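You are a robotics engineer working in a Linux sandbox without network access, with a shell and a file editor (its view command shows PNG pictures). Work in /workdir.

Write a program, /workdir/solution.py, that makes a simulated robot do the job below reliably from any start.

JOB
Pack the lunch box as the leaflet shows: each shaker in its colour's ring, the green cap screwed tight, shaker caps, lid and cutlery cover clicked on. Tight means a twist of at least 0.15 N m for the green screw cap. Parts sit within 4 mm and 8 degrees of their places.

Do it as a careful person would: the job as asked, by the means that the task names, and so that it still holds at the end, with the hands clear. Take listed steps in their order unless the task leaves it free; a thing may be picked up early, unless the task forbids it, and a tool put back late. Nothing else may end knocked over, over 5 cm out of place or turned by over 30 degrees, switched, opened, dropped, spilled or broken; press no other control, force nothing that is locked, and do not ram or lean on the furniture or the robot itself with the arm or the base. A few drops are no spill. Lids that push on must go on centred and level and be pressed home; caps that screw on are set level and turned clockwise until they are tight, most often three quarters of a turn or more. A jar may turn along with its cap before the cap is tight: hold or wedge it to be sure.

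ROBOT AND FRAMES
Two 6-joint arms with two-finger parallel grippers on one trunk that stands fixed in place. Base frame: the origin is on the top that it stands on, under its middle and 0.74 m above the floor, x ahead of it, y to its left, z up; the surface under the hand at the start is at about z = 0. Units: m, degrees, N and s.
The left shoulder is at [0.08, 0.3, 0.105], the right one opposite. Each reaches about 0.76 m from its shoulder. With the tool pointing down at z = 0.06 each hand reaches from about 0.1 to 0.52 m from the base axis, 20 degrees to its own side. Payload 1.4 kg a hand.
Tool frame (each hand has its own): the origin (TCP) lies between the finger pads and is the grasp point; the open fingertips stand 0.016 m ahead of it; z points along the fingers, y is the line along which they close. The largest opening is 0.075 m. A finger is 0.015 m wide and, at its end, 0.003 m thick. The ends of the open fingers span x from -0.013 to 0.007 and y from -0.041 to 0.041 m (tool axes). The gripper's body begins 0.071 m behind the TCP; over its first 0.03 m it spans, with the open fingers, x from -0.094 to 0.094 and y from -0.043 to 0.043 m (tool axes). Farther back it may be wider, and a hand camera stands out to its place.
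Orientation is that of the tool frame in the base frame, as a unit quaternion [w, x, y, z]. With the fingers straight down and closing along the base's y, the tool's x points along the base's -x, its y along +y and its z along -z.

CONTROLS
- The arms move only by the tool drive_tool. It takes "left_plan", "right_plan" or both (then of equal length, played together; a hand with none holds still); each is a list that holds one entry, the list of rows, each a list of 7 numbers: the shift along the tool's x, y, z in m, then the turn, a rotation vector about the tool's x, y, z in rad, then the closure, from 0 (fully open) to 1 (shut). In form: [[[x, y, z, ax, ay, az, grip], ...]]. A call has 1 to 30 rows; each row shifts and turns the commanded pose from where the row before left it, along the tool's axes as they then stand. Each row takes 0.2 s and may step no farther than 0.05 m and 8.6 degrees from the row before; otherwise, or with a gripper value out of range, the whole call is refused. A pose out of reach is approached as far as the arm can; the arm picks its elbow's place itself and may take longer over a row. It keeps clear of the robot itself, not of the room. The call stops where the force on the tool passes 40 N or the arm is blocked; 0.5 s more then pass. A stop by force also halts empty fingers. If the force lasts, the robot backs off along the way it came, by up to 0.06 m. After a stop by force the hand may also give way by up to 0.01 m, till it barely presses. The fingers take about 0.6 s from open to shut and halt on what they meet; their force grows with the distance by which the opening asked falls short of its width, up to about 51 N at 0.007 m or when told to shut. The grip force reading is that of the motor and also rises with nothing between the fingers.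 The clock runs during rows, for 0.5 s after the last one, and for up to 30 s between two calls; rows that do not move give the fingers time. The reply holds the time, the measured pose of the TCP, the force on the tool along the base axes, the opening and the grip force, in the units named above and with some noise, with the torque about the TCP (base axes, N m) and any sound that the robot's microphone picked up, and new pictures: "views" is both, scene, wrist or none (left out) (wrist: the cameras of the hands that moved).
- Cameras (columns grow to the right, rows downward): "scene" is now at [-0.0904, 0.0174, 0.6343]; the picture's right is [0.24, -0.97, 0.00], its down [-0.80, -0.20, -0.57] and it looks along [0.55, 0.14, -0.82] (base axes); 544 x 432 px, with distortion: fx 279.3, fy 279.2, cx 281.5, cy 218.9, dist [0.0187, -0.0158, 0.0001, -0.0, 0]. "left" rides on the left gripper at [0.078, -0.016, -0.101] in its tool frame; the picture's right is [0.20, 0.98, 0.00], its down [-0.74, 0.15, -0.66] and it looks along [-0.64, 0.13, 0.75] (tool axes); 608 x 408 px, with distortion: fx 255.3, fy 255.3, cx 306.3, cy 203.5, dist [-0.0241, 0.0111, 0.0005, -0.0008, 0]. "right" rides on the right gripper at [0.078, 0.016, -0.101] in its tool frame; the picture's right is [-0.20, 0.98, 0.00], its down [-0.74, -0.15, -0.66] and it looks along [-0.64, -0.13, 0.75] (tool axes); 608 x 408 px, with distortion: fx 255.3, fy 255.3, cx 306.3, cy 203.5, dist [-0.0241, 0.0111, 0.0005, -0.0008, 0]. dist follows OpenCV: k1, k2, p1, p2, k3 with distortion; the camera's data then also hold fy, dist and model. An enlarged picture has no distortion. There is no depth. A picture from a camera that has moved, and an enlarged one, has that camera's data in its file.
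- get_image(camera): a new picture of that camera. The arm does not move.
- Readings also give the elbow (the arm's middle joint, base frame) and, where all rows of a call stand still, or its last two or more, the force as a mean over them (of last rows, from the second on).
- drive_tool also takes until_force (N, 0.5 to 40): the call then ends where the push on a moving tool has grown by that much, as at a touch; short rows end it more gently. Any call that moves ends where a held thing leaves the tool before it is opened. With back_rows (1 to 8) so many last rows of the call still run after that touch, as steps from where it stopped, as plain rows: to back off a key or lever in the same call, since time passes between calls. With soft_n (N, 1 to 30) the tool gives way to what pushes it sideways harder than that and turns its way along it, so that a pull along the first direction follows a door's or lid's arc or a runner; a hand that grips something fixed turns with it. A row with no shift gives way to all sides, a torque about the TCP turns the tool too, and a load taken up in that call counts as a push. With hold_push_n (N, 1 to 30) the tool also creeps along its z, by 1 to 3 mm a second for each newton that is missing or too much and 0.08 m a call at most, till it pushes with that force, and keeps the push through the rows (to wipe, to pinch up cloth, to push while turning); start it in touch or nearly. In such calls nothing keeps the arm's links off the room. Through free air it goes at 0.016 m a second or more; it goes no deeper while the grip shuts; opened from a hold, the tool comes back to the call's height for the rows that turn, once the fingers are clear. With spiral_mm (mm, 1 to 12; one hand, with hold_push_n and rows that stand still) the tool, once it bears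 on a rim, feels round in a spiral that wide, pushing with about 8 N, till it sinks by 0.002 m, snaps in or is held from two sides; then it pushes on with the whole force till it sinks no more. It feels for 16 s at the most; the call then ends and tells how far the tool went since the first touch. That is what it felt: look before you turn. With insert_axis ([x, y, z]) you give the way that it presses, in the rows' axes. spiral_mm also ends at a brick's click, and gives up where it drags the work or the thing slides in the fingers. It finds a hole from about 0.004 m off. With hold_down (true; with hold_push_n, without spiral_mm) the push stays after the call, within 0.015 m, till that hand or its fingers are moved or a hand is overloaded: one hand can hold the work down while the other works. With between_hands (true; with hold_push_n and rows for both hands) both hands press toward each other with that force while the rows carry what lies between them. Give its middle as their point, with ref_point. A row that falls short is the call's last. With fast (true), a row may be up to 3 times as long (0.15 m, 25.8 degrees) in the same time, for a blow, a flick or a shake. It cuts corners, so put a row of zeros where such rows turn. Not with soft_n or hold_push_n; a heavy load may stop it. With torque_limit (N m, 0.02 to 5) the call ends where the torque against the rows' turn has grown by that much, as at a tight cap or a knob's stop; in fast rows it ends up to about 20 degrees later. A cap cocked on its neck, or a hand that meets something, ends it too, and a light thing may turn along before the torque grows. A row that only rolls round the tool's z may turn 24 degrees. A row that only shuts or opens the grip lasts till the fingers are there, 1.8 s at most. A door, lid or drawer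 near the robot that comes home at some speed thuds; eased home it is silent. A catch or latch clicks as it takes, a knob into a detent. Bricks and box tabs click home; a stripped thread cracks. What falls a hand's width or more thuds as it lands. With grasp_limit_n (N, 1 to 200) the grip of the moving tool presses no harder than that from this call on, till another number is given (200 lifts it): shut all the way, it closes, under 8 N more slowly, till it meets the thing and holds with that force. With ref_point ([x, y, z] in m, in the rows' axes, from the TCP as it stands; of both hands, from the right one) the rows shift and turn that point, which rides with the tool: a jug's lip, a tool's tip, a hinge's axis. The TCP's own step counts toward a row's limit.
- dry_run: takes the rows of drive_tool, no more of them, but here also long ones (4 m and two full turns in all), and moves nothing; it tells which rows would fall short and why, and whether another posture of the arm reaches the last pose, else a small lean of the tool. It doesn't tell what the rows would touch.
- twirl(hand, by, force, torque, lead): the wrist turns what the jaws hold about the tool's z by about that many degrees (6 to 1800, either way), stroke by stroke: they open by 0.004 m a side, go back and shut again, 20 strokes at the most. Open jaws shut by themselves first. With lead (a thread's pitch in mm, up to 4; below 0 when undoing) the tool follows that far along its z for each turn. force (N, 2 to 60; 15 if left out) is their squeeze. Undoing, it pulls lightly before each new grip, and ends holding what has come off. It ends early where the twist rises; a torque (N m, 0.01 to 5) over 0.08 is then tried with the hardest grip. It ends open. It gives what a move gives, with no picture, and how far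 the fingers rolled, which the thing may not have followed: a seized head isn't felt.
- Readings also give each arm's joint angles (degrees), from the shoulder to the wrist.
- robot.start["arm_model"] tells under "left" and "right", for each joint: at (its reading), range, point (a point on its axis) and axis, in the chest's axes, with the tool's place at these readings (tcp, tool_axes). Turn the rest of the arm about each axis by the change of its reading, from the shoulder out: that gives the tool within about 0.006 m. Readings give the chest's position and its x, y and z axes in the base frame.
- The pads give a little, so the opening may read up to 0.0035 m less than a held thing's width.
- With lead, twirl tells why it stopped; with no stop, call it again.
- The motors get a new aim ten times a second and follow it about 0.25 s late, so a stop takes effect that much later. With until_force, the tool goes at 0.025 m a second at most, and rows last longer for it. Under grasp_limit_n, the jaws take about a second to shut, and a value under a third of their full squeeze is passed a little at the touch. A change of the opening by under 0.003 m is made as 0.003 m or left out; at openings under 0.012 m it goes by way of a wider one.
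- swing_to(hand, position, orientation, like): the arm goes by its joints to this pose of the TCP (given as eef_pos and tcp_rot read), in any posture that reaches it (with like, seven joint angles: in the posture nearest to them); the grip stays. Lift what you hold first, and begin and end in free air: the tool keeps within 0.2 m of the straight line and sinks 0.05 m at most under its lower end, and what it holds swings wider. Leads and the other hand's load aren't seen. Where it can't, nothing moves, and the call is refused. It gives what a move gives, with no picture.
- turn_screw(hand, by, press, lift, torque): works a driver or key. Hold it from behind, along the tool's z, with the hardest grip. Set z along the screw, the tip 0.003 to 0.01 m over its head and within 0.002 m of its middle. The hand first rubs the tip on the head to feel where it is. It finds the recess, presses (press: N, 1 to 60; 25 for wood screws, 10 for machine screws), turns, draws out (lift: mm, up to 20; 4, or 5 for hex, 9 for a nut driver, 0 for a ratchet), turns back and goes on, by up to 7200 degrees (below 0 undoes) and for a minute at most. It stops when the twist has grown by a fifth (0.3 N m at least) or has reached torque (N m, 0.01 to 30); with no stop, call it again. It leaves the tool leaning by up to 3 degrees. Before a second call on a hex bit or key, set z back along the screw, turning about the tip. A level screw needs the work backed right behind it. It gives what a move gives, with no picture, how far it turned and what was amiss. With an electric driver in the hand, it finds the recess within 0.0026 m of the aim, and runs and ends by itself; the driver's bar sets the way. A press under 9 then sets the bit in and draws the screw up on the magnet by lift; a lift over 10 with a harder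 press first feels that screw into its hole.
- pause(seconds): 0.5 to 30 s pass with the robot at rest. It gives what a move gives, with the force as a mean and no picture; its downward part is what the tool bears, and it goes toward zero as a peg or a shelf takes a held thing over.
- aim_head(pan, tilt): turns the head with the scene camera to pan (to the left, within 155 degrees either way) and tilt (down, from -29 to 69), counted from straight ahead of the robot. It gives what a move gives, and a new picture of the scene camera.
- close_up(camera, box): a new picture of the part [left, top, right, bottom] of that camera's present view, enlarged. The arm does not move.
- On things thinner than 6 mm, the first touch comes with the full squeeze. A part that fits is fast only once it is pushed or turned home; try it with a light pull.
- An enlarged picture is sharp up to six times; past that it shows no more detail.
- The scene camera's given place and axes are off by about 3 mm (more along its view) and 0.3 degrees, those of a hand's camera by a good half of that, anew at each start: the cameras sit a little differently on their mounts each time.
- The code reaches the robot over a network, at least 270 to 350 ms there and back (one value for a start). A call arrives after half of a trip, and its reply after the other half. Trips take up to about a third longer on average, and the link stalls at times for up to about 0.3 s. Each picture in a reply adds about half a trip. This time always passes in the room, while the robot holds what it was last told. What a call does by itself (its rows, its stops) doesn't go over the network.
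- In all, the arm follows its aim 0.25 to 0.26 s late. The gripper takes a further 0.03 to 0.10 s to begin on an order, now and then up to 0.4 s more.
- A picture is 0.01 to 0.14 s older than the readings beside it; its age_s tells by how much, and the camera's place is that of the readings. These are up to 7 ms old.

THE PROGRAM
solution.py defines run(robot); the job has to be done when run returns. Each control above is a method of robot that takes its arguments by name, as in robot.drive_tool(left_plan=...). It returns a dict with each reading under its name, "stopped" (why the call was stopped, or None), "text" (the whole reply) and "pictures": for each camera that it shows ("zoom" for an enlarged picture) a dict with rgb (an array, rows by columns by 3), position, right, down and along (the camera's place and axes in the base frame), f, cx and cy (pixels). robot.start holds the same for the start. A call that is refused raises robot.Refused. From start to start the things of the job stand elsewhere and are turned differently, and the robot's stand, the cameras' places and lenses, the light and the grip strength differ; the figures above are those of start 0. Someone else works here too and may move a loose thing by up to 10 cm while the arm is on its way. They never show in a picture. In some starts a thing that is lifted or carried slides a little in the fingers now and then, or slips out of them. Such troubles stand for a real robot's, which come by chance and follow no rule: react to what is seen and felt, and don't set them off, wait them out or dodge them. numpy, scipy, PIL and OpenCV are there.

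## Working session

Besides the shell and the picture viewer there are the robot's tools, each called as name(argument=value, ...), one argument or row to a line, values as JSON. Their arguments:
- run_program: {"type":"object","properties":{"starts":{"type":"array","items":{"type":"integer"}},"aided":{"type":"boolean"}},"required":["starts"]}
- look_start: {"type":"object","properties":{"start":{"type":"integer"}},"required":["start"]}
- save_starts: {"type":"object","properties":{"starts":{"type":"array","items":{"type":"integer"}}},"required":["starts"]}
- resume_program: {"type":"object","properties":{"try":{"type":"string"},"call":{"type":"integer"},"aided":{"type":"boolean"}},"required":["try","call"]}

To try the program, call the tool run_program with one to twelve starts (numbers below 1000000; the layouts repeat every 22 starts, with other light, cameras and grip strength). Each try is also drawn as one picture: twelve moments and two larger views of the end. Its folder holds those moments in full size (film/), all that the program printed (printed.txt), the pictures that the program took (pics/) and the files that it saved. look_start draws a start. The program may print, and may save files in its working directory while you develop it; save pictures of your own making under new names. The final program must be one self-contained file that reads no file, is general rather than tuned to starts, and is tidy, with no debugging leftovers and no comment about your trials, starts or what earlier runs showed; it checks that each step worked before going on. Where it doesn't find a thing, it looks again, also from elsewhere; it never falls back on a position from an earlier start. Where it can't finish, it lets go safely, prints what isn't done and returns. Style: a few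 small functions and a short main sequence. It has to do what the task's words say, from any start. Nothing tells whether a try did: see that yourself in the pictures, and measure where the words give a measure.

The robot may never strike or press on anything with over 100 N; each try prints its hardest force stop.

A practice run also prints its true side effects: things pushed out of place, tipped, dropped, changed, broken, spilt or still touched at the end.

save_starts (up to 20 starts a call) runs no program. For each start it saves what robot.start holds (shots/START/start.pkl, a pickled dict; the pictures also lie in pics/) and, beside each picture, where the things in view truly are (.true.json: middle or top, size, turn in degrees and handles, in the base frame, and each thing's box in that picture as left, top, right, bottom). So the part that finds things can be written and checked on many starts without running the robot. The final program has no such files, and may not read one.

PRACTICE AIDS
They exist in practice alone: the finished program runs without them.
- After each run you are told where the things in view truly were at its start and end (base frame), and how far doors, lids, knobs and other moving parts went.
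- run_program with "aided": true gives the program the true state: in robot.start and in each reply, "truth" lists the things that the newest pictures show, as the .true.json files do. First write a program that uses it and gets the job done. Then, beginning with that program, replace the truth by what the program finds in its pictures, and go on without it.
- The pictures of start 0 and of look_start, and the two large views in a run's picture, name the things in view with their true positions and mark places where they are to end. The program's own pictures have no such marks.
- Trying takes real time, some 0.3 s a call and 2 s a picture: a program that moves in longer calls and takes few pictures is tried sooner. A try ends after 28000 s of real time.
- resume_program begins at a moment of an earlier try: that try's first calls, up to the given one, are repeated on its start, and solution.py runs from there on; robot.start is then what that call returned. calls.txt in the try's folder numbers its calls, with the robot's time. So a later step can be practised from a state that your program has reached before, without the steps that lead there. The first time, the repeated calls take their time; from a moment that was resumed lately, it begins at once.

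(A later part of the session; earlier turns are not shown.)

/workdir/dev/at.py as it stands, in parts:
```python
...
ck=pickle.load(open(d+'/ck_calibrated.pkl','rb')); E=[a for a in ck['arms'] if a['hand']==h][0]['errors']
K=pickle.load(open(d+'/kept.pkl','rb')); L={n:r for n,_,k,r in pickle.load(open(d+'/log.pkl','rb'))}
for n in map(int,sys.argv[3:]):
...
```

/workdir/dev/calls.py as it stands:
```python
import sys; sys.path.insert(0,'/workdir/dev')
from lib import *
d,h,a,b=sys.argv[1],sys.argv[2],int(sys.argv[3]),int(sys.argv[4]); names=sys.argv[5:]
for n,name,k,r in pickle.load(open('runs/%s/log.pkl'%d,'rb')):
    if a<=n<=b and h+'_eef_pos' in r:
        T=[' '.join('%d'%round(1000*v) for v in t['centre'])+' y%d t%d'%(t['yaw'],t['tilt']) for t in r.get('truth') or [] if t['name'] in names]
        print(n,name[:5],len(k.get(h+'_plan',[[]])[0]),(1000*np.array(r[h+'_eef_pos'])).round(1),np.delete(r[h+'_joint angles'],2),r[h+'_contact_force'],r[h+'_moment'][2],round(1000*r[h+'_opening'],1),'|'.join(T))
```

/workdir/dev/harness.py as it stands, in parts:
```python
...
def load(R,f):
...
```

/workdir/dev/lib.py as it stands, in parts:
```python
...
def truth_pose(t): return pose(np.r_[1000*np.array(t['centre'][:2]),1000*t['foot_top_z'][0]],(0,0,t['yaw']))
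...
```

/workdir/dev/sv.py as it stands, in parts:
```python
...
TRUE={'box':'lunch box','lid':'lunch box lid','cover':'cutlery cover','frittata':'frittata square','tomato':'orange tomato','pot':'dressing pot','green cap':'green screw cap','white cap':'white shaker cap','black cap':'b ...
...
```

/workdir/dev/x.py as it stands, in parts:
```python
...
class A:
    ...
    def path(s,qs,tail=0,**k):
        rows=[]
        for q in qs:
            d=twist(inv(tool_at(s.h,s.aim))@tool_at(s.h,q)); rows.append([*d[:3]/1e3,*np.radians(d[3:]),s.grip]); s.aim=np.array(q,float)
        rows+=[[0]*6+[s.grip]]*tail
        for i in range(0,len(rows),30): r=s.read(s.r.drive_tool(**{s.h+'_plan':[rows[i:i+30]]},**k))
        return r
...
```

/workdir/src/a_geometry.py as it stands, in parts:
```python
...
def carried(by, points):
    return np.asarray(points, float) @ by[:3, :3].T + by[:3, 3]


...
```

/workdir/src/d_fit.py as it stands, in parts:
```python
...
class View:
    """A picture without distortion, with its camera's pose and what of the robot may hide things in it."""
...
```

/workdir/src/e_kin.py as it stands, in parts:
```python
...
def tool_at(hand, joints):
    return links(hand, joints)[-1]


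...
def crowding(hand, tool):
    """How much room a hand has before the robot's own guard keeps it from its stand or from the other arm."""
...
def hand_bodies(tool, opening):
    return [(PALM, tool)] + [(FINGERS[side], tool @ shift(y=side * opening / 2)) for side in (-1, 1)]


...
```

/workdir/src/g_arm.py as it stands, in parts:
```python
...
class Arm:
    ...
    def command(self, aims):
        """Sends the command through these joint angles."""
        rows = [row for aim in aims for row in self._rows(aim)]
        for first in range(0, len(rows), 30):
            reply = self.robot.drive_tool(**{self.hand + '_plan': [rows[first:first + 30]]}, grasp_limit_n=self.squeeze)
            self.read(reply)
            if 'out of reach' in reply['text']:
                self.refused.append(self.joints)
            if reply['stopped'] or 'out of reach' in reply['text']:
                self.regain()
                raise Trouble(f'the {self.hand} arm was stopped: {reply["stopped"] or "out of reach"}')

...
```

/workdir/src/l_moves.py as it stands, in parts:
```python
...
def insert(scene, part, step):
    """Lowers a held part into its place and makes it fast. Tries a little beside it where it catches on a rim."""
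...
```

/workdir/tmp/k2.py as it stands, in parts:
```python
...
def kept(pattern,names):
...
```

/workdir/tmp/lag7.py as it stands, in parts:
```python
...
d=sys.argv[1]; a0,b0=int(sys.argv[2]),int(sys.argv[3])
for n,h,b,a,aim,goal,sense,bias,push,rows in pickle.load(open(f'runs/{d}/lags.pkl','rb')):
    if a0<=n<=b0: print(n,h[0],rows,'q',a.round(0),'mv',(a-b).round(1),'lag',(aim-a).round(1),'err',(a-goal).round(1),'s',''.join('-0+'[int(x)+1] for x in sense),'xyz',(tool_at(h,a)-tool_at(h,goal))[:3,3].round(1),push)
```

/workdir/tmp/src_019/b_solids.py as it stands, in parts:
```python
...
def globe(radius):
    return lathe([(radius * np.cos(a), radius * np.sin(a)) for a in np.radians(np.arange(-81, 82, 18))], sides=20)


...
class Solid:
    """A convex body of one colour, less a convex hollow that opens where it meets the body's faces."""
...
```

View /workdir/tmp/a.png

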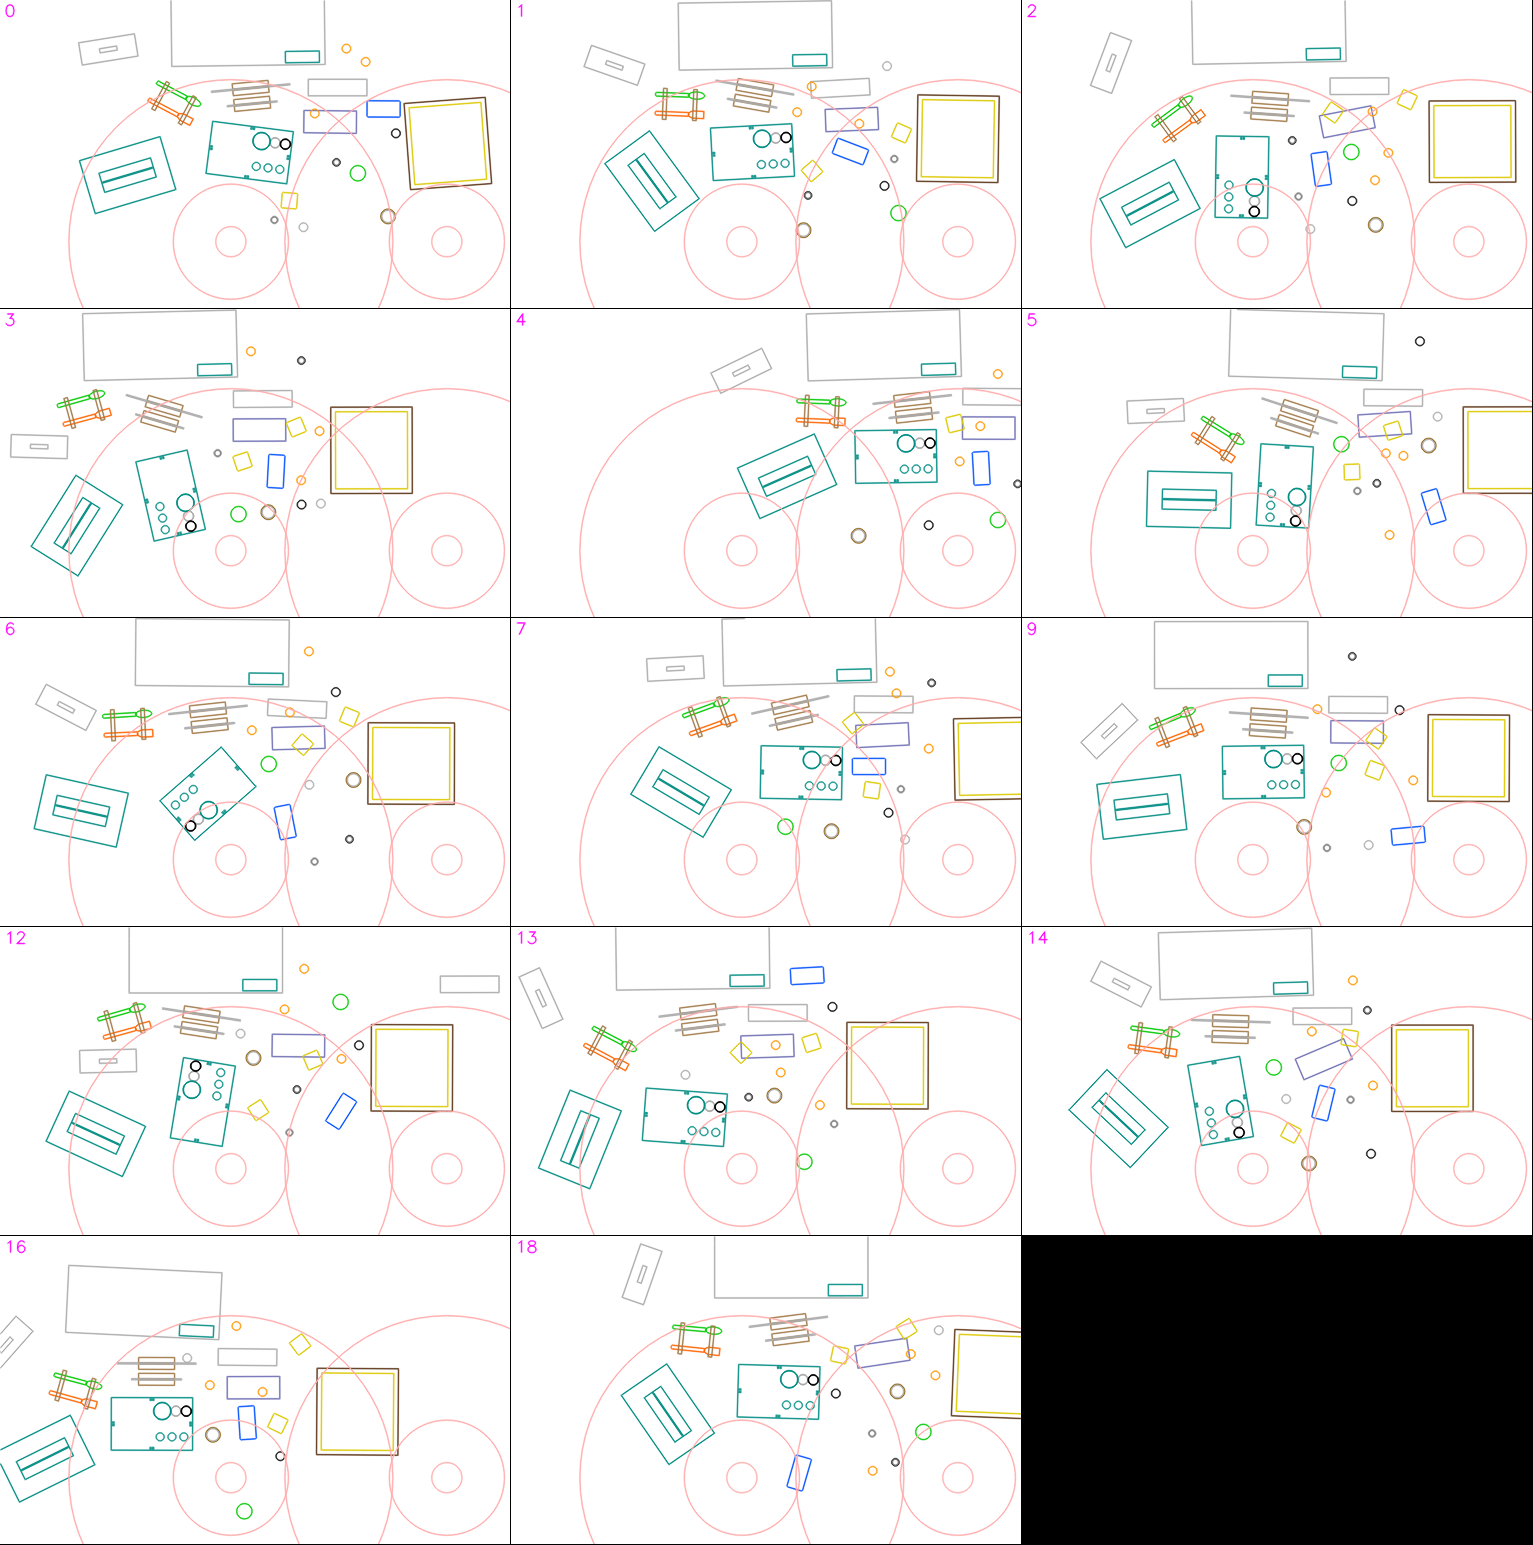

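```bash
cd /workdir; cat tmp/k5.py; cat > dev/held.py <<'EOF'
"""held.py RUN...: error of the held part's fit against the truth, relative to the box (in the tool's axes)."""
import sys; sys.path.insert(0,'/workdir/dev')
from sv import *
for d in [d for a in sys.argv[1:] for d in sorted(glob.glob('runs/%s*'%a))]:
    print(d); last=None
    for k in pickle.load(open(d+'/kept.pkl','rb')):
        n=k['name'].rstrip(' 123'); T=k['truth'].get(TRUE.get(n,n)); B=k['truth'].get('lunch box')
        if not T or not B or 'box' not in k['parts']: continue
        kind=THINGS[k['name']]; mid=(kind.points.min(0)+kind.points.max(0))/2
        t=min((1000*np.array(t['centre']) for t in T),key=lambda c:norm(c-k['pose'][:3,3]))
        t=carried(k['parts']['box']@inv(truth_pose(B[0])),t)
        e=[k['tool'][:3,:3].T@(carried(k[w],mid)-t) for w in('guess','pose')]
        if (k['name'],k['n']//40)!=last: print(' ',k['n'],k['name'],k['hand'][0],'guess',e[0].round(1),'fit',e[1].round(1))
        last=k['name'],k['n']//40
EOF
python3 dev/held.py 020_start2 020_start3 020_start4
```

```text
import sys,glob; sys.path.insert(0,'/workdir/dev')
import os; os.chdir('/workdir/tmp')
from harness import *
for d in sorted(glob.glob('/workdir/runs/019*')):
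    seen=set(); print(d); os.system("grep -E '^(left|right) ' %s/log.txt | awk 'NR%%2==0' | sed 's/  */ /g'"%d)
    for k in pickle.load(open(d+'/kept.pkl','rb')):
        if (k['name'],k['hand']) in seen: continue
        seen.add((k['name'],k['hand']))
        n=k['name'].rstrip(' 123'); T=k['truth'].get(TRUE.get(n,n),[])
        if not T: continue
        kind=THINGS[k['name']]; t=min(T,key=lambda t:norm(np.array(t['centre'])*1000-k['pose'][:3,3])); mid=(kind.points.min(0)+kind.points.max(0))/2; true=1000*np.array(t['centre'])
        print('  ',k['hand'][0],'%-14s'%k['name'],'guess',(carried(k['guess'],mid)-true).round(1),'fit',(carried(k['pose'],mid)-true).round(1),'box z %.1f'%k['parts']['box'][2,3],flush=True)
runs/020_start2
  94 long divider l guess [ 0.8  1.2 -1.7] fit [ 0.8  1.2 -1.7]
  122 short divider l guess [ 1.2  1.4 -0.2] fit [ 1.2  0.7 -0.2]
  152 frittata 1 l guess [ 0.2 -0.5 -0.1] fit [-0.6 -0.2  1. ]
  177 frittata 2 l guess [-0.9  0.2  1.3] fit [-1.5 -0.1  1.9]
  197 ice pack l guess [-1.6 -0.1  2.3] fit [-1.4  0.2  1.2]
  222 tomato 1 l guess [ 1.8  0.5 -4.7] fit [ 1.8  0.  -4.7]
  247 tomato 2 l guess [ 1.4  0.5 -4.6] fit [ 3.3  1.  -4.6]
  286 tomato 3 l guess [ 5.7 -0.2 -7.4] fit [ 4.8 -1.3 -7.4]
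  328 tomato 3 l guess [ 2.6  0.  -5.3] fit [ 2.3 -0.2 -5.3]
  375 tomato 3 l guess [ 0.9  0.6 -4.4] fit [ 1.7 -0.6 -4.4]
  406 tomato 3 l guess [ 2.1 -0.6 -4.2] fit [ 2.3 -0.3 -4.2]
  464 tomato 3 l guess [ 3.5  0.6 -4.5] fit [ 1.4 -0.7 -4.5]
  488 tomato 3 l guess [ 3.6 -0.6 -3.5] fit [ 3.3 -0.4 -3.5]
  530 tomato 3 l guess [-2.8  0.8 -6.8] fit [-1.5  0.9 -6.8]
  564 tomato 3 l guess [ 2.5  0.5 -4.5] fit [ 2.1  0.6 -4.5]
  604 tomato 3 l guess [ 2.8  0.6 -5.4] fit [ 2.7  0.2 -5.4]
  661 tomato 3 l guess [ 0.5  1.1 -3.7] fit [ 2.1  2.1 -3.7]
  686 pepper shaker l guess [2.1 0.1 1.3] fit [1.2 0.4 0.5]
  709 salt shaker l guess [-0.4  0.2 -1.1] fit [-1.1  0.6 -0.8]
  737 pot l guess [1.3 0.7 0.4] fit [-0.2  1.1 -0. ]
  766 black cap l guess [ 1.  -0.   1.5] fit [-0.2  0.1  1.2]
  791 white cap l guess [0.7 1.1 1. ] fit [1.  0.9 0.5]
  817 green cap l guess [-0.2  0.1 -0.7] fit [-1.2  0.4 -0.4]
  919 spoon l guess [-1.5  0.3 -2. ] fit [-1.1  0.4 -2.1]
  941 fork l guess [ 1.8 -0.   0.7] fit [ 0.7  0.  -0.2]
  961 fork l guess [ 1.1  0.4 -0.9] fit [ 1.1  0.5 -1.4]
  1001 fork l guess [-0.6  1.4 -2.9] fit [-0.6  0.3 -2.3]
  1040 fork l guess [-0.2  0.6 -0.1] fit [-0.3  0.5 -0.6]
  1086 fork l guess [-2.5  2.6 -1.6] fit [-2.2  1.8  0.3]
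  1126 fork l guess [ 0.4  0.8 -0.9] fit [ 0.8  0.6 -1.5]
  1166 fork l guess [-0.3  2.2 -2.1] fit [-0.2  0.6 -1. ]
runs/020_start3
  91 long divider l guess [-0.6  1.7 -1.1] fit [-0.6  1.1 -1.1]
  119 short divider l guess [0.6 0.9 0.1] fit [0.6 0.4 0.1]
  147 frittata 1 l guess [ 0.3  1.7 -0.6] fit [-0.9  1.6  2.5]
  167 frittata 2 l guess [-1.1  0.5 -0.7] fit [-0.8  0.6  0.1]
  187 ice pack l guess [-0.2  1.  -1.3] fit [-1.3  0.5  0.8]
  209 tomato 1 l guess [-0.4 -0.2 -3.8] fit [ 0.8 -0.4 -3.8]
  232 tomato 2 l guess [ 2.6  0.9 -4. ] fit [ 2.7 -0.6 -4. ]
  254 tomato 3 l guess [ 1.2  1.7 -2.8] fit [ 1.1  1.3 -2.8]
  296 pepper shaker l guess [-1.   0.1 -0.5] fit [-0.5  0.3  1.1]
  324 pepper shaker l guess [ 0.2  1.8 -2.2] fit [-0.5  1.9 -2.1]
  366 pepper shaker l guess [ 2.2  0.9 -1.7] fit [ 2.   1.2 -1.6]
  389 salt shaker l guess [ 1.  -0.  -2.4] fit [ 0.3  0.2 -0.7]
  413 pot l guess [-0.5  0.9 -6.5] fit [-0.7  1.1 -0.9]
  435 black cap l guess [0.9 0.3 0.3] fit [-0.3  0.8  0.3]
  472 white cap l guess [ 0.4  0.3 -0.5] fit [0.3 0.5 0.3]
  494 green cap l guess [ 4.3  0.3 -4.9] fit [ 2.5  0.2 -1.8]
runs/020_start4
  88 long divider r guess [-27.   40.2   3.4] fit [-27.   41.3   3.4]
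  135 long divider r guess [ 0.6 -4.3  3.5] fit [ 0.6 -3.7  3.5]
  161 short divider r guess [ 0.4  0.3 -2. ] fit [ 0.4  0.7 -2. ]
  189 frittata 1 r guess [ 1.4 -1.8 -1.9] fit [-0.2 -1.1 -0.1]
  210 frittata 2 r guess [ 1.2  0.5 -0.3] fit [0.  1.3 0.1]
  237 ice pack r guess [ 1.1 -1.   0. ] fit [-0.  -0.1  1.7]
  261 tomato 1 r guess [ 1.7 -1.4 -3.8] fit [ 2.   0.2 -3.8]
  287 tomato 2 r guess [ 0.7 -0.5 -3.6] fit [ 1.1  0.8 -3.6]
  311 tomato 3 r guess [ 3.3  0.8 -4.6] fit [ 3.4  2.6 -4.6]
  333 pepper shaker r guess [-0.4  0.9  1.1] fit [-0.1  1.6  0.2]
  356 salt shaker r guess [-0.9  1.1  1.9] fit [ 0.2  1.7 -0.2]
  378 pot r guess [ 0.6  0.3 -1.1] fit [0.3 0.6 0.3]
```

```bash
cd /workdir; cat > tmp/tr.py <<'EOF'
import sys; sys.path.insert(0,'/workdir/dev')
from sv import *
for d in sorted(glob.glob('runs/020*'))+sorted(glob.glob('runs/019*')):
    seen=set()
    for k in pickle.load(open(d+'/kept.pkl','rb')):
        if 'tomato' not in k['name'] or k['name'] in seen: continue
        seen.add(k['name'])
        T=k['truth'].get('orange tomato'); B=k['truth'].get('lunch box')
        v=View.__new__(View); v.__dict__.update(k['view']); v.smooth=cv2.GaussianBlur(np.float32(v.rgb),(0,0),.7); v.screens=hand_bodies(k['tool'],v.opening)
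        t=min((1000*np.array(t['centre']) for t in T),key=lambda c:norm(c-k['pose'][:3,3])); t=carried(k['parts']['box']@inv(truth_pose(B[0])),t)
        out=[]
        for r in(12,12.2,12.4):
            S=[Solid('tomato',globe(r)+(0,0,12))]; f=Fit([v],S,k['pose'],(5,5,5,0,0,0),4); f=Fit([v],S,f.pose,(5,5,5,0,0,0),2)
            out.append((k['tool'][:3,:3].T@(carried(f.pose,(0,0,12))-t)).round(1))
        print(d[5:],k['name'],*out)
EOF
python3 tmp/tr.py
```

```text
020_start2 tomato 1 [-3.5  1.3  4.3] [-0.8  0.4 -0.8] [-2.1  0.7  1.1]
020_start2 tomato 2 [-5.5  1.4  6.9] [-6.4  1.7  8.1] [-8.2  2.  10.7]
020_start2 tomato 3 [-4.3  0.3  7.6] [ 1.3 -1.  -2.3] [-0.1 -0.8 -0.4]
020_start3 tomato 1 [-5.4  1.   7.7] [-6.5  1.2  9.4] [-7.9  1.5 11.5]
020_start3 tomato 2 [-7.4  1.8 13.1] [-8.8  2.  15.1] [-10.2   2.2  17.1]
020_start3 tomato 3 [-3.6  2.3  5.7] [-5.   2.5  7.7] [-6.3  2.8  9.6]
020_start4 tomato 1 [-3.8 -1.5  6.6] [-5.1 -1.8  8.4] [-5.8 -1.9  9.6]
020_start4 tomato 2 [-5.9 -1.1  8.9] [-7.2 -1.3 10.8] [-8.5 -1.6 12.8]
020_start4 tomato 3 [-5.4  0.1 10.3] [-6.8 -0.2 12.3] [-8.1 -0.5 14.1]
```

```bash
cd /workdir; ls runs/020_start2/fits/ | grep tomato | head -12; python3 dev/mont.py 4 0.55 $(ls runs/020_start2/fits/*tomato* | head -8) $(ls runs/020_start4/fits/*tomato* | head -4); grep "locate tomato" runs/020_start[34]/log.txt | cut -c1-120
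```

```text
187_8_tomato_1.jpg
209_1_tomato_1.jpg
209_2_tomato_2.jpg
209_5_tomato_1.jpg
211_6_tomato_1.jpg
213_7_tomato_1.jpg
222_8_tomato_1.jpg
235_2_tomato_1.jpg
237_3_tomato_2.jpg
237_4_tomato_3.jpg
237_6_tomato_2.jpg
239_7_tomato_2.jpg
runs/020_start3/log.txt:  locate tomato 1 0.97 58 [ 0.2  1.5 -0.2 -0.  -0.   0. ]
runs/020_start3/log.txt:  locate tomato 1 0.97 334 [-0.3  0.7  0.9 -0.  -0.  -0. ]
runs/020_start3/log.txt:  locate tomato 2 1.0 54 [ 0.2  0.5  0.4 -0.  -0.  -0. ]
runs/020_start3/log.txt:  locate tomato 2 0.99 334 [-0.7  0.8  2.6 -0.   0.  -0. ]
runs/020_start3/log.txt:  locate tomato 3 0.98 65 [ 1.3  3.6 -4.1 -0.   0.  -0. ]
runs/020_start3/log.txt:  locate tomato 3 0.91 400 [-1.1 -1.6  0.5  0.  -0.  -0. ]
runs/020_start3/log.txt:  locate tomato 3 1.0 54 [ 1.3 -0.8 -1.2 -0.   0.  -0. ]
runs/020_start3/log.txt:  locate tomato 3 0.99 334 [-0.9 -0.   2.2  0.  -0.   0. ]
runs/020_start4/log.txt:  locate tomato 1 0.97 60 [-0.2  0.1 -5.4 -0.  -0.  -0. ]
runs/020_start4/log.txt:  locate tomato 1 0.93 364 [-1.   0.4  1.7  0.   0.   0. ]
runs/020_start4/log.txt:  locate tomato 2 0.98 55 [ 0.6  0.7 -1.6  0.   0.   0. ]
runs/020_start4/log.txt:  locate tomato 2 0.99 334 [ 0.2 -2.8  5.4 -0.  -0.  -0. ]
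runs/020_start4/log.txt:  locate tomato 2 0.99 334 [ 0.1 -0.7  0.8 -0.  -0.  -0. ]
runs/020_start4/log.txt:  locate tomato 3 1.0 54 [-1.6 -0.   1.4 -0.  -0.  -0. ]
runs/020_start4/log.txt:  locate tomato 3 1.0 334 [-0.6  0.5  1.7 -0.   0.  -0. ]
```

View /workdir/tmp/a.png

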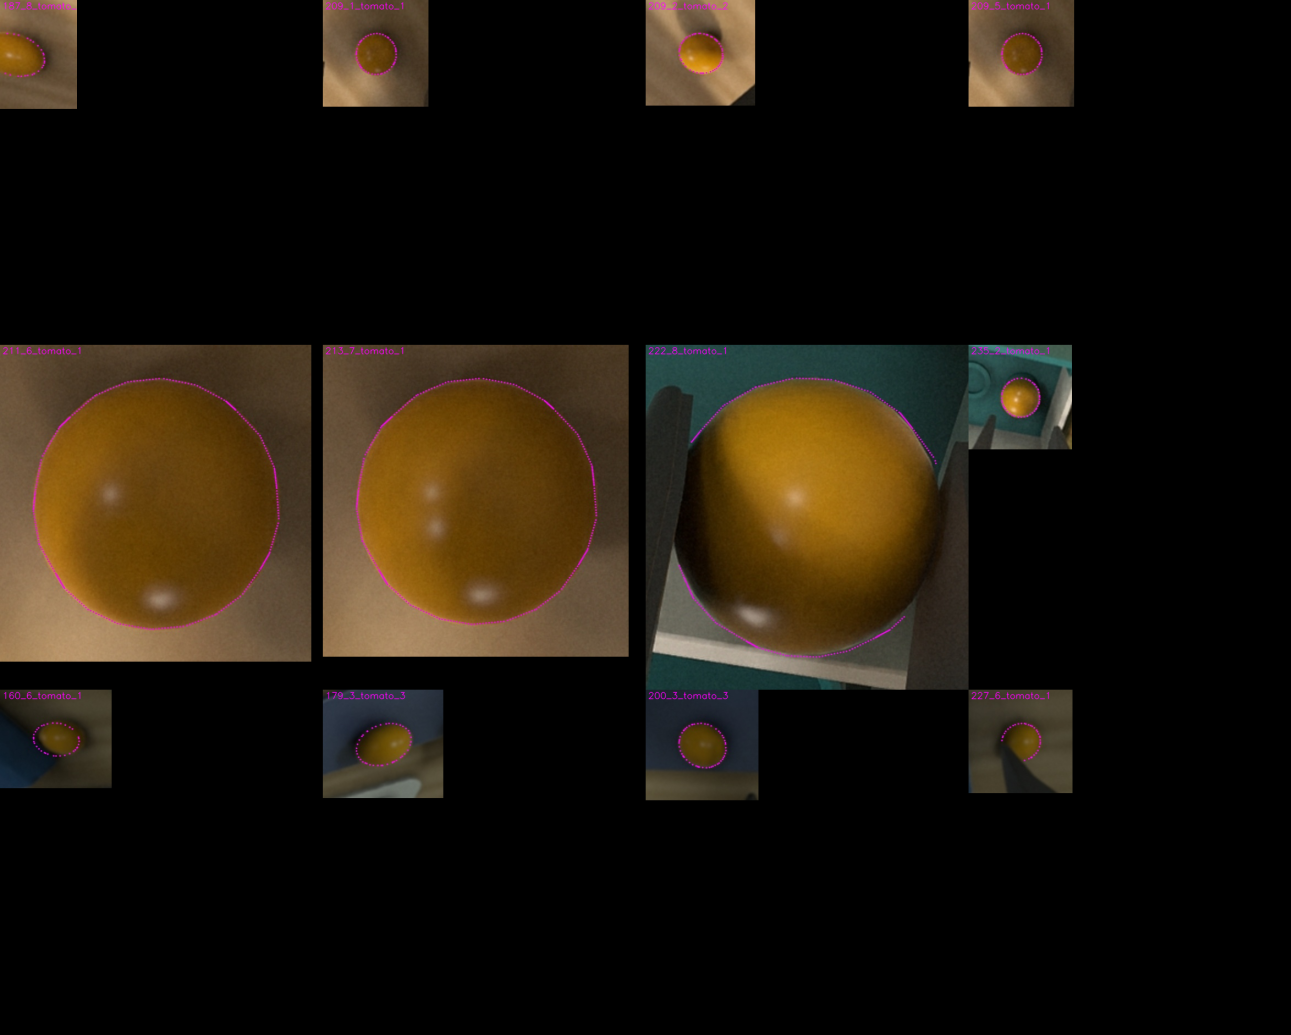

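```bash
cd /workdir; python3 dev/calls.py 020_start3 left 497 531 'green screw cap' 'dressing pot' | cut -c1-170; grep -A22 "^--- green cap" runs/020_start2/log.txt | grep -v "stops so\|blur\|locate" | cut -c1-140
```

```text
497 drive 4 [193.7 419.7  67.1] [-25.4   9.9 116.6  75.9 101.4 -24.5] [2.1, 1.0, 7.5] -0.01 40.7 195 421 26 y23 t1|195 421 50 y162 t1
498 drive 2 [193.5 419.7  66.9] [-25.4   9.9 116.7  75.8 101.5 -24.6] [2.4, 0.0, 8.3] 0.02 40.7 195 421 26 y23 t1|195 421 50 y162 t1
499 drive 2 [193.1 420.   66.8] [-25.4   9.9 116.8  75.8 101.6 -24.6] [1.8, 0.3, 9.3] 0.01 41.0 194 421 26 y23 t1|195 421 50 y162 t1
500 drive 2 [194.1 420.3  65.3] [-25.2   9.9 116.9  75.3 101.7 -24.6] [3.3, 0.3, 15.0] 0.05 41.0 194 421 26 y23 t1|194 421 50 y161 t1
501 drive 3 [194.9 419.8  62.8] [-25.1  10.2 117.2  74.7 101.5 -24.7] [3.4, 0.7, 30.5] -0.01 41.0 194 421 26 y23 t0|194 421 50 y161 t0
502 drive 12 [194.3 419.6  62.3] [-15.    1.4 126.5  69.2 108.1 -43.7] [2.9, 0.0, 28.1] 0.1 41.0 194 421 26 y22 t1|194 421 50 y132 t1
503 drive 3 [193.4 416.6  56.5] [-15.    1.6 127.5  68.1 107.1 -43.9] [-0.4, -0.1, -1.1] 0.0 49.0 194 422 26 y22 t0|194 422 50 y131 t0
504 drive 12 [194.5 418.3  60.4] [-35.8  15.8 111.9  78.2  94.3  -6.7] [-1.2, -1.5, -0.2] 0.0 49.0 194 422 26 y22 t0|194 422 50 y131 t0
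505 drive 2 [194.4 417.6  60.9] [-36.1  15.9 111.8  78.4  94.   -5.8] [-0.9, -1.8, -0.2] -0.05 41.0 195 420 27 y21 t3|195 419 51 y131 t3
506 drive 3 [197.3 419.8  57.2] [-36.1  16.3 111.7  77.4  93.9  -6.1] [-2.8, 1.1, 21.9] -0.01 41.0 195 421 26 y21 t2|195 420 50 y131 t2
507 drive 23 [193.8 418.9  54.9] [-15.2   2.4 127.4  67.7 107.8 -43.8] [0.5, 2.2, 21.2] 0.06 41.0 195 421 26 y19 t2|194 420 50 y71 t2
508 drive 3 [194.5 418.8  52.6] [-15.2   2.2 127.8  67.  107.4 -44.3] [0.4, -0.4, -1.0] 0.01 49.0 195 421 26 y18 t0|195 421 49 y70 t0
509 drive 12 [194.6 419.2  59.9] [-36.   15.9 111.9  78.1  94.2  -6.9] [-2.0, -1.6, -1.1] -0.03 49.0 195 421 26 y18 t0|195 421 49 y70 t0
510 drive 2 [194.3 418.3  60.9] [-36.1  16.  111.8  78.5  94.2  -5.8] [-2.5, -2.2, -0.2] -0.05 41.0 195 421 26 y19 t1|196 420 50 y71 t1
511 drive 3 [197.1 420.   57.4] [-36.1  16.3 111.7  77.5  94.1  -6. ] [-2.8, -0.8, 20.4] -0.01 41.0 195 421 26 y19 t1|196 421 49 y71 t1
512 drive 23 [193.9 419.7  55.2] [-15.3   2.2 127.4  67.6 107.9 -43.7] [1.3, 1.7, 20.5] 0.04 41.0 195 421 26 y18 t1|195 420 49 y11 t1
513 drive 3 [194.2 418.6  52.9] [-15.3   2.  127.9  67.  107.5 -44. ] [-0.9, 0.5, 0.2] -0.02 49.0 195 421 26 y18 t0|195 421 49 y10 t0
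514 drive 12 [194.8 418.6  60.3] [-35.8  15.7 112.   78.1  94.2  -6.8] [-1.6, -1.2, -0.7] -0.05 49.0 195 421 26 y18 t0|195 421 49 y10 t0
515 drive 2 [194.5 417.9  60.8] [-35.9  15.9 111.8  78.5  94.3  -5.8] [-2.4, -2.1, -0.8] -0.03 41.0 195 421 26 y18 t1|196 420 49 y11 t1
516 drive 3 [197.1 420.2  57.5] [-36.   16.3 111.7  77.5  94.2  -6.1] [-3.5, -1.0, 21.6] 0.0 41.0 195 421 26 y18 t1|196 420 49 y11 t1
517 drive 23 [194.2 419.3  55.5] [-15.1   2.5 127.2  67.8 107.9 -43.7] [1.5, 2.8, 20.0] 0.07 41.0 195 420 26 y17 t1|195 420 48 y-49 t1
518 drive 3 [195.  418.6  52.9] [-15.2   2.4 127.6  67.  107.5 -43.9] [-1.9, -0.9, 0.0] 0.01 49.0 195 421 26 y17 t0|195 421 48 y-49 t0
519 drive 12 [193.7 418.4  60.5] [-35.8  15.7 112.   78.2  94.3  -6.8] [-1.7, -2.6, -0.2] 0.0 49.0 195 421 26 y17 t0|195 421 48 y-49 t0
520 drive 2 [193.9 417.9  61.2] [-35.9  15.8 111.8  78.5  94.3  -5.7] [-2.2, -1.7, -0.7] -0.02 41.0 195 421 26 y17 t1|196 420 49 y-48 t1
521 drive 3 [196.8 419.7  58. ] [-35.9  16.2 111.8  77.5  94.2  -5.9] [-2.2, 0.1, 21.7] -0.03 41.0 196 421 26 y18 t1|196 420 48 y-48 t1
522 drive 23 [193.8 419.7  55.6] [-15.1   2.1 127.5  67.7 108.  -44.1] [1.2, 1.7, 21.1] 0.06 41.0 195 420 26 y16 t1|195 420 48 y-109 t1
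523 drive 3 [194.6 418.1  53. ] [-15.    2.1 127.8  67.  107.5 -44.1] [-0.2, 0.3, -0.3] 0.02 49.0 195 421 26 y16 t0|195 421 48 y-109 t0
524 drive 12 [194.8 418.9  60. ] [-35.7  15.9 111.8  78.2  94.4  -6.7] [-1.6, -1.6, -0.6] -0.02 49.0 195 421 26 y16 t0|195 421 48 y-109 t0
525 drive 2 [194.7 418.   60.9] [-35.8  15.9 111.8  78.4  94.3  -5.6] [-1.2, -1.8, 0.3] -0.07 41.0 195 420 26 y16 t1|195 420 48 y-108 t1
526 drive 3 [197.1 420.6  57.3] [-36.2  16.3 111.7  77.4  94.1  -5.9] [-2.2, -0.3, 21.2] -0.01 41.0 195 420 26 y17 t1|195 420 48 y-108 t1
527 drive 23 [194.6 419.   55.1] [-15.1   2.4 127.3  67.7 107.9 -43.5] [0.5, 2.2, 20.1] 0.06 41.0 195 420 26 y15 t1|195 420 47 y-168 t1
528 drive 3 [196.4 417.6  51.9] [-15.    2.3 127.7  66.6 107.3 -43.8] [-0.1, -1.3, 2.5] -0.01 48.6 195 420 26 y15 t0|195 420 47 y-168 t0
529 swing 0 [196.  417.9  52.3] [-15.    2.3 127.7  66.7 107.4 -43.7] [0.6, -0.2, 0.8] -0.01 49.0 195 420 26 y15 t0|195 420 47 y-168 t0
530 drive 2 [196.1 417.9  52.3] [-14.9   2.3 127.7  66.7 107.5 -43.7] [-0.2, 0.0, -0.9] 0.0 41.0 195 420 26 y15 t0|195 420 47 y-168 t0
531 drive 15 [169.2 298.7  86.5] [ -3.1  -4.6 125.7  80.8  88.2   2.6] [1.7, 1.0, 0.6] -0.03 0.0 159 392 52 y-13 t49|154 377 66 y165 t49
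--- green cap # 803
plan green cap 0.9 ('left', 0.0) None 0.1 0.8
  grasp green cap [ 0.1 -2.4 -0.2  0.2 -0.1 -0.2] opening 41.4 43
  in hand green cap 0.88 309 [-1.   0.3  0.3  0.   0.  -0. ]
    at [-0.3  0.3  6.   0.1 -0.1  0.1]
  down [ 0.1  0.2  4.7  0.2 -0.2  0.1]
  turn 0.03 0.42 [  0.8  -0.4   2.9   0.2  -0.6 -29.6] [2.5, -1.3, 24.5]
  turn 0.1 0.29 [ -2.    0.1  -1.3  -0.2   0.  -29.7] [0.2, 1.1, 22.3]
  turn 0.04 0.19 [ -0.2   0.9  -1.9   0.7  -0.2 -29.8] [1.2, -0.8, 22.4]
  turn 0.06 0.17 [ -2.6  -0.   -1.2  -0.    0.2 -29.8] [0.1, 1.3, 23.4]
  turn 0.05 0.07 [ -1.9   0.5  -1.    0.2   0.1 -29.9] [1.2, 0.6, 23.2]
  turn 0.03 0.19 [ -0.5   0.5  -1.1   0.5  -0.1 -29.8] [0.4, 1.2, 21.8]
  turn 0.05 0.06 [ -1.7   0.3  -0.8   0.1   0.2 -29.9] [-0.1, 1.2, 24.1]
  turn 0.06 0.18 [ -1.    0.6  -1.7   0.4   0.1 -29.8] [-1.2, 0.4, 22.2]
  turn 0.01 0.06 [ -1.8   0.5  -1.7   0.2   0.2 -29.9] [0.7, 0.9, 22.8]
  turn 0.31 1.8 [ -1.8   0.7  -1.3   0.4   0.  -28.2] [-0.1, 0.7, 23.4]
  turn 0.33 2.02 [ -2.5   0.   -0.9   0.2   0.3 -28. ] [-0.2, 1.5, 21.6]
  TRUE [  29.2   36.4   38.  -133. ] tilt 0 top 53
```

```bash
cd /workdir; grep -A40 "^--- green cap" runs/020_start2/log.txt | grep "turn" | tail -3;  grep -v "stops so far" runs/020_start2/log.txt | awk '/--- lid/{c++} c>=1' | head -64 | cut -c1-150 | grep -v "blur\|    at"; python3 dev/calls.py 020_start2 left 940 952 'travel fork' 'travel spoon' | cut -c1-170
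```

```text
  turn 0.01 0.06 [ -1.8   0.5  -1.7   0.2   0.2 -29.9] [0.7, 0.9, 22.8]
  turn 0.31 1.8 [ -1.8   0.7  -1.3   0.4   0.  -28.2] [-0.1, 0.7, 23.4]
  turn 0.33 2.02 [ -2.5   0.   -0.9   0.2   0.3 -28. ] [-0.2, 1.5, 21.6]
--- lid # 879
  locate box 0.86 577 [ 1.7 -0.2  0.2 -0.   0.4 -0. ]
  verify long divider 0.69 352 [-0.7  0.3 -0.1  0.4  0.2  0.1]
  verify short divider 0.93 190 [-0.5 -0.9 -0.  -0.7  0.4 -0.5]
  verify frittata 1 0.93 87 [-1.1 -1.8  0.7 -1.9 -0.6 -0.7]
  verify frittata 2 0.72 75 [-0.3 -1.1  0.2 -1.8  0.2 -0.3]
  verify ice pack 0.97 135 [-1.9 -1.2  0.3 -0.4  1.6 -0. ]
  verify tomato 1 1.0 58 [ 0.  -1.1  1.8  0.   0.  -0. ]
  verify tomato 2 1.0 56 [ 1.1  0.   0.2 -0.  -0.  -0. ]
  verify tomato 3 1.0 38 [ 0.7  0.5  0.9 -0.   0.  -0. ]
  verify pepper shaker 0.63 15 [-0.4 -0.8  0.  -1.8 -1.  -0. ]
  verify salt shaker 1.0 14 [-0.5  0.1 -0.   0.4  0.   0. ]
  verify pot 0.67 38 [-1.7 -0.6 -0.   1.6  0.8  0. ]
plan lid 0.1 ('left', 0.0) None 0.1 0.0
  locate lid 0.9 935 [-2.7 -0.9  2.4  0.1  0.3  0.1]
  locate lid 0.89 905 [0.2 0.3 0.3 0.1 0.1 0. ]
  grasp lid [-1.2  0.7  0.1 -0.7 -0.5 -0. ] opening 55.5 55.5
  side view 1.93 [-50. 153.  15.  -0.   0.  40.]
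  in hand lid 0.83 885 [-0.5 -0.1  0.5  1.  -0.1 -0. ]
  locate box 0.68 296 [ 0.4  1.5 -1.9  0.3  0.1 -0.2]
  down [ 1.6  0.8  2.1  0.5 -0.3  0.1]
  press 5 [ 1.9  0.9  1.6  0.5 -0.3  0. ]
#904 heard: snap
  press 12 [ 2.6  1.4  0.2  0.6 -0.4  0. ]
  TRUE [  31.6 -259.8    0.   102. ] tilt 0 top 39 stale
== checkpoint lid call 907 t 1850.0 cpu 80
--- spoon # 907
plan spoon 23.8 ('left', 0.0) None 0.3 23.5
  locate spoon 0.95 188 [-0.4 -1.  -0.3 -0.  -0.1  0.3]
  locate spoon 0.98 316 [-0.2  0.   0.4 -0.1 -0.2  0. ]
  grasp spoon [ 0.7  0.   2.4 -0.1 -0.2  0.1] opening 9.1 10
  in hand spoon 1.0 180 [ 0.1  0.  -0.  -0.4  1.6 -0.3]
  locate lid 0.93 645 [-0.2 -1.2  1.2 -0.2  0.  -0. ]
  down [-0.2  0.7  3.7 -0.2 -0.  -0.2]
  locate lid 0.9 710 [-0.5  0.5  0.  -0.  -0.  -0.2]
  verify spoon 0.9 150 [ 0.4  0.9  0.7 -1.  -0.9 -0.3]
  TRUE [ 0.7 14.3 59.   0. ] tilt 0 top 67
== checkpoint spoon call 929 t 1889.6 cpu 81
--- fork # 929
plan fork 23.8 ('left', 0.0) None 0.3 23.5
  locate fork 0.92 196 [-0.2 -0.4 -0.5 -0.   0.   0.2]
  locate fork 0.89 366 [-0.4 -0.2  0.  -0.   0.1  0. ]
  grasp fork [-0.1  1.1  2.1 -0.2 -0.2 -0.2] opening 9.1 10
  in hand fork 0.89 251 [-0.7  0.  -1.1 -0.3 -2.2 -0.1]
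  locate lid 0.91 690 [-0.5 -0.2 -0.1 -0.1  0.  -0.1]
  down [ 0.3 -0.   4.7 -0.1 -0.  -0. ]
  caught [ 0.3 -0.   4.7 -0.1 -0.  -0. ]
  in hand fork 0.91 250 [ 0.7 -0.4 -0.8 -0.2 -0.8  0.1]
  locate lid 0.92 691 [ 0.1  0.1  0.1 -0.   0.   0. ]
  down [-0.2  0.6  5.4 -0.2  0.2  0.1]
  caught [-0.2  0.6  5.4 -0.2  0.2  0.1]
942 drive 6 [266.  350.4 100.8] [-15.1   0.7 110.3  73.2  88.3  -0.3] [-0.3, 0.4, 1.3] -0.04 9.1 260 352 93 y-165 t3|266 326 63 y-165 t0
943 drive 9 [264.5 350.1  76.6] [-15.    1.4 115.2  67.7  88.4  -0.2] [0.1, 0.0, 0.4] -0.03 9.1 259 352 69 y-165 t3|266 326 63 y-165 t0
944 drive 4 [265.1 350.5  75.6] [-15.    1.4 115.4  67.3  88.4  -0.2] [0.6, 0.7, 6.1] -0.03 9.1 259 352 68 y-165 t3|266 326 63 y-165 t0
945 drive 3 [265.1 350.5  75.4] [-15.    1.5 115.4  67.3  88.5  -0.2] [1.5, 1.0, 8.2] 0.02 9.1 259 352 68 y-165 t3|266 326 63 y-165 t0
946 drive 3 [265.1 350.5  75.3] [-15.    1.5 115.4  67.3  88.5  -0.2] [1.1, 1.0, 11.1] 0.02 9.1 259 352 68 y-165 t3|266 326 63 y-165 t0
947 drive 2 [264.2 349.7  75.9] [-14.9   1.4 115.4  67.6  88.4  -0.2] [0.4, 0.7, 2.9] 0.04 9.1 259 352 68 y-165 t3|266 326 63 y-165 t0
948 drive 4 [263.2 349.7  99.4] [-15.    0.6 110.9  73.3  88.3  -0.2] [-0.5, 0.1, -1.9] -0.05 9.1 258 352 91 y-165 t3|266 326 63 y-165 t0
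949 drive 6 [266.  350.9 103. ] [-15.   -1.4 111.4  72.   88.5  -0.2] [0.1, 0.0, 1.4] -0.02 9.1 261 353 95 y-165 t1|266 326 63 y-165 t0
952 drive 6 [265.3 350.7 100.4] [-15.2   1.2 110.1  73.5  88.3  -0.3] [-0.3, 1.4, 1.7] -0.01 9.1 260 353 92 y-165 t3|266 326 63 y-165 t0
```

```bash
cd /workdir; cat > tmp/cr.py <<'EOF'
import sys; sys.path.insert(0,'/workdir/dev')
from lib import *
ok=[]
for d in sorted(glob.glob('runs/%s*'%sys.argv[1])):
    if not os.path.exists(d+'/lags.pkl'): continue
    L={n:r for n,_,k,r in pickle.load(open(d+'/log.pkl','rb'))}
    for n,h,j0,j1,aim,goal,sense,_,push,rows in pickle.load(open(d+'/lags.pkl','rb')):
        if rows==30: continue
        c=crowding(h,tool_at(h,aim)); t=L[n]['text']
        if 'out of reach' in t: print(d[5:],n,h,'aim',aim.round(),'crowd %.1f'%c,'got %.1f'%crowding(h,tool_at(h,j1)),tool_at(h,aim)[:3,3].round(),t[t.index('out of reach')+45:][:130].split('\n')[0])
        elif c<6: ok.append((round(c,1),d[5:],n,aim.round()))
ok.sort(key=lambda o:o[0]); print(len(ok)); [print(o) for o in ok[:40:4]]
EOF
python3 tmp/cr.py 020; grep -v "stops so far" runs/020_start4/log.txt | awk '/--- black cap/{c++} c>=1' | head -50 | cut -c1-150 | grep -v "blur\|    at\|^#"
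```

```text
020_start3 320 left aim [-40. -10. 139.  60.  95. -25.] crowd -10.6 got -2.8 [135. 406.  29.] n: row 1 (row 1: the arm would meet the robot's body; short by 0.009 m and 2.0 degrees)
020_start3 443 left aim [-45. -21. 142.  60.  88. -31.] crowd -16.9 got -3.5 [135. 400.  38.] n: row 1 (row 1: the arm would meet the robot's body; short by 0.004 m and 1.0 degrees)
020_start4 400 right aim [ 58.  11. 129.  73.  93.   2.] crowd -10.2 got -3.2 [ 122. -216.   37.] n: row 6 (row 6: the arm would meet the robot's body; short by 0.0 m and 3.0 degrees)
020_start4 402 right aim [ 58.  11. 129.  73.  93.   2.] crowd -10.2 got -4.5 [ 122. -216.   37.] n: row 4 (row 4: the arm would meet the robot's body; short by 0.002 m and 6.0 degrees)
020_start4 406 right aim [ 58.  11. 129.  73.  93.   2.] crowd -10.2 got -4.7 [ 122. -216.   37.] n: row 3 (row 3: the arm would meet the robot's body; short by 0.002 m and 5.0 degrees)
020_start4 410 right aim [ 58.  11. 129.  73.  93.   2.] crowd -10.2 got -4.8 [ 122. -216.   37.] n: row 3 (row 3: the arm would meet the robot's body; short by 0.001 m and 5.0 degrees)
020_start4 414 right aim [ 58.  11. 129.  73.  93.   2.] crowd -10.2 got -4.6 [ 122. -216.   37.] n: row 3 (row 3: the arm would meet the robot's body; short by 0.002 m and 5.0 degrees)
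257
(np.float64(-13.5), '020_start3', 442, array([-45., -22., 141.,  62.,  89., -31.]))
(np.float64(-7.4), '020_start4', 397, array([ 33.,   2., 140.,  59.,  84.,  21.]))
(np.float64(-7.2), '020_start3', 319, array([-40., -10., 138.,  63.,  96., -25.]))
(np.float64(-6.9), '020_start4', 425, array([ 33.,   2., 140.,  60.,  84.,  21.]))
(np.float64(-6.6), '020_start3', 318, array([-40., -10., 138.,  63.,  96., -25.]))
(np.float64(-6.2), '020_start4', 367, array([ 84.,   0., 115.,  53.,  98.,  42.]))
(np.float64(-5.8), '020_start3', 317, array([-40., -10., 138.,  63.,  96., -25.]))
(np.float64(-5.7), '020_start4', 373, array([ 84.,   3., 122.,  44.,  99.,  42.]))
(np.float64(-5.6), '020_start2', 773, array([  3., -19., 141.,  59.,  92.,  19.]))
(np.float64(-5.4), '020_start2', 667, array([-12., -23., 145.,  59.,  89., -41.]))
--- black cap # 388
plan black cap 90.0 ('right', -24.0) None 86.3 0.4
  locate black cap 0.98 74 [ 2.3  1.1 -0.1  0.  -0.   0. ]
  locate black cap 0.97 373 [-0.7  0.1  1.7  0.   0.  -0. ]
  grasp black cap [  7.4  -6.9 -11.3   2.9   0.3   1.8] opening 0.0 23.8
TROUBLE the fingers missed the black cap
--- black cap # 399
plan black cap 67.0 ('right', -35.0) None 64.6 0.4
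TROUBLE the right arm was stopped: out of reach
--- black cap # 401
plan black cap 72.0 ('right', -35.0) None 69.6 0.4
TROUBLE the right arm was stopped: out of reach
--- black cap # 405
plan black cap 77.0 ('right', -35.0) None 74.6 0.4
TROUBLE the right arm was stopped: out of reach
--- black cap # 409
plan black cap 82.0 ('right', -35.0) None 79.6 0.4
TROUBLE the right arm was stopped: out of reach
--- black cap # 413
plan black cap 87.0 ('right', -35.0) None 84.6 0.4
TROUBLE the right arm was stopped: out of reach
--- black cap # 415
plan black cap 92.0 ('right', -24.0) None 88.3 0.4
  locate black cap 0.96 75 [ 0.3 -0.2 -0.6  0.  -0.   0. ]
  locate black cap 0.97 373 [-0.1 -0.   0.9 -0.   0.  -0. ]
  grasp black cap [  6.5  -5.3 -10.9   2.4  -0.2   1.7] opening 0.0 23.8
TROUBLE the fingers missed the black cap
Not done: black cap, white cap, green cap, lid, spoon, fork, cover
```

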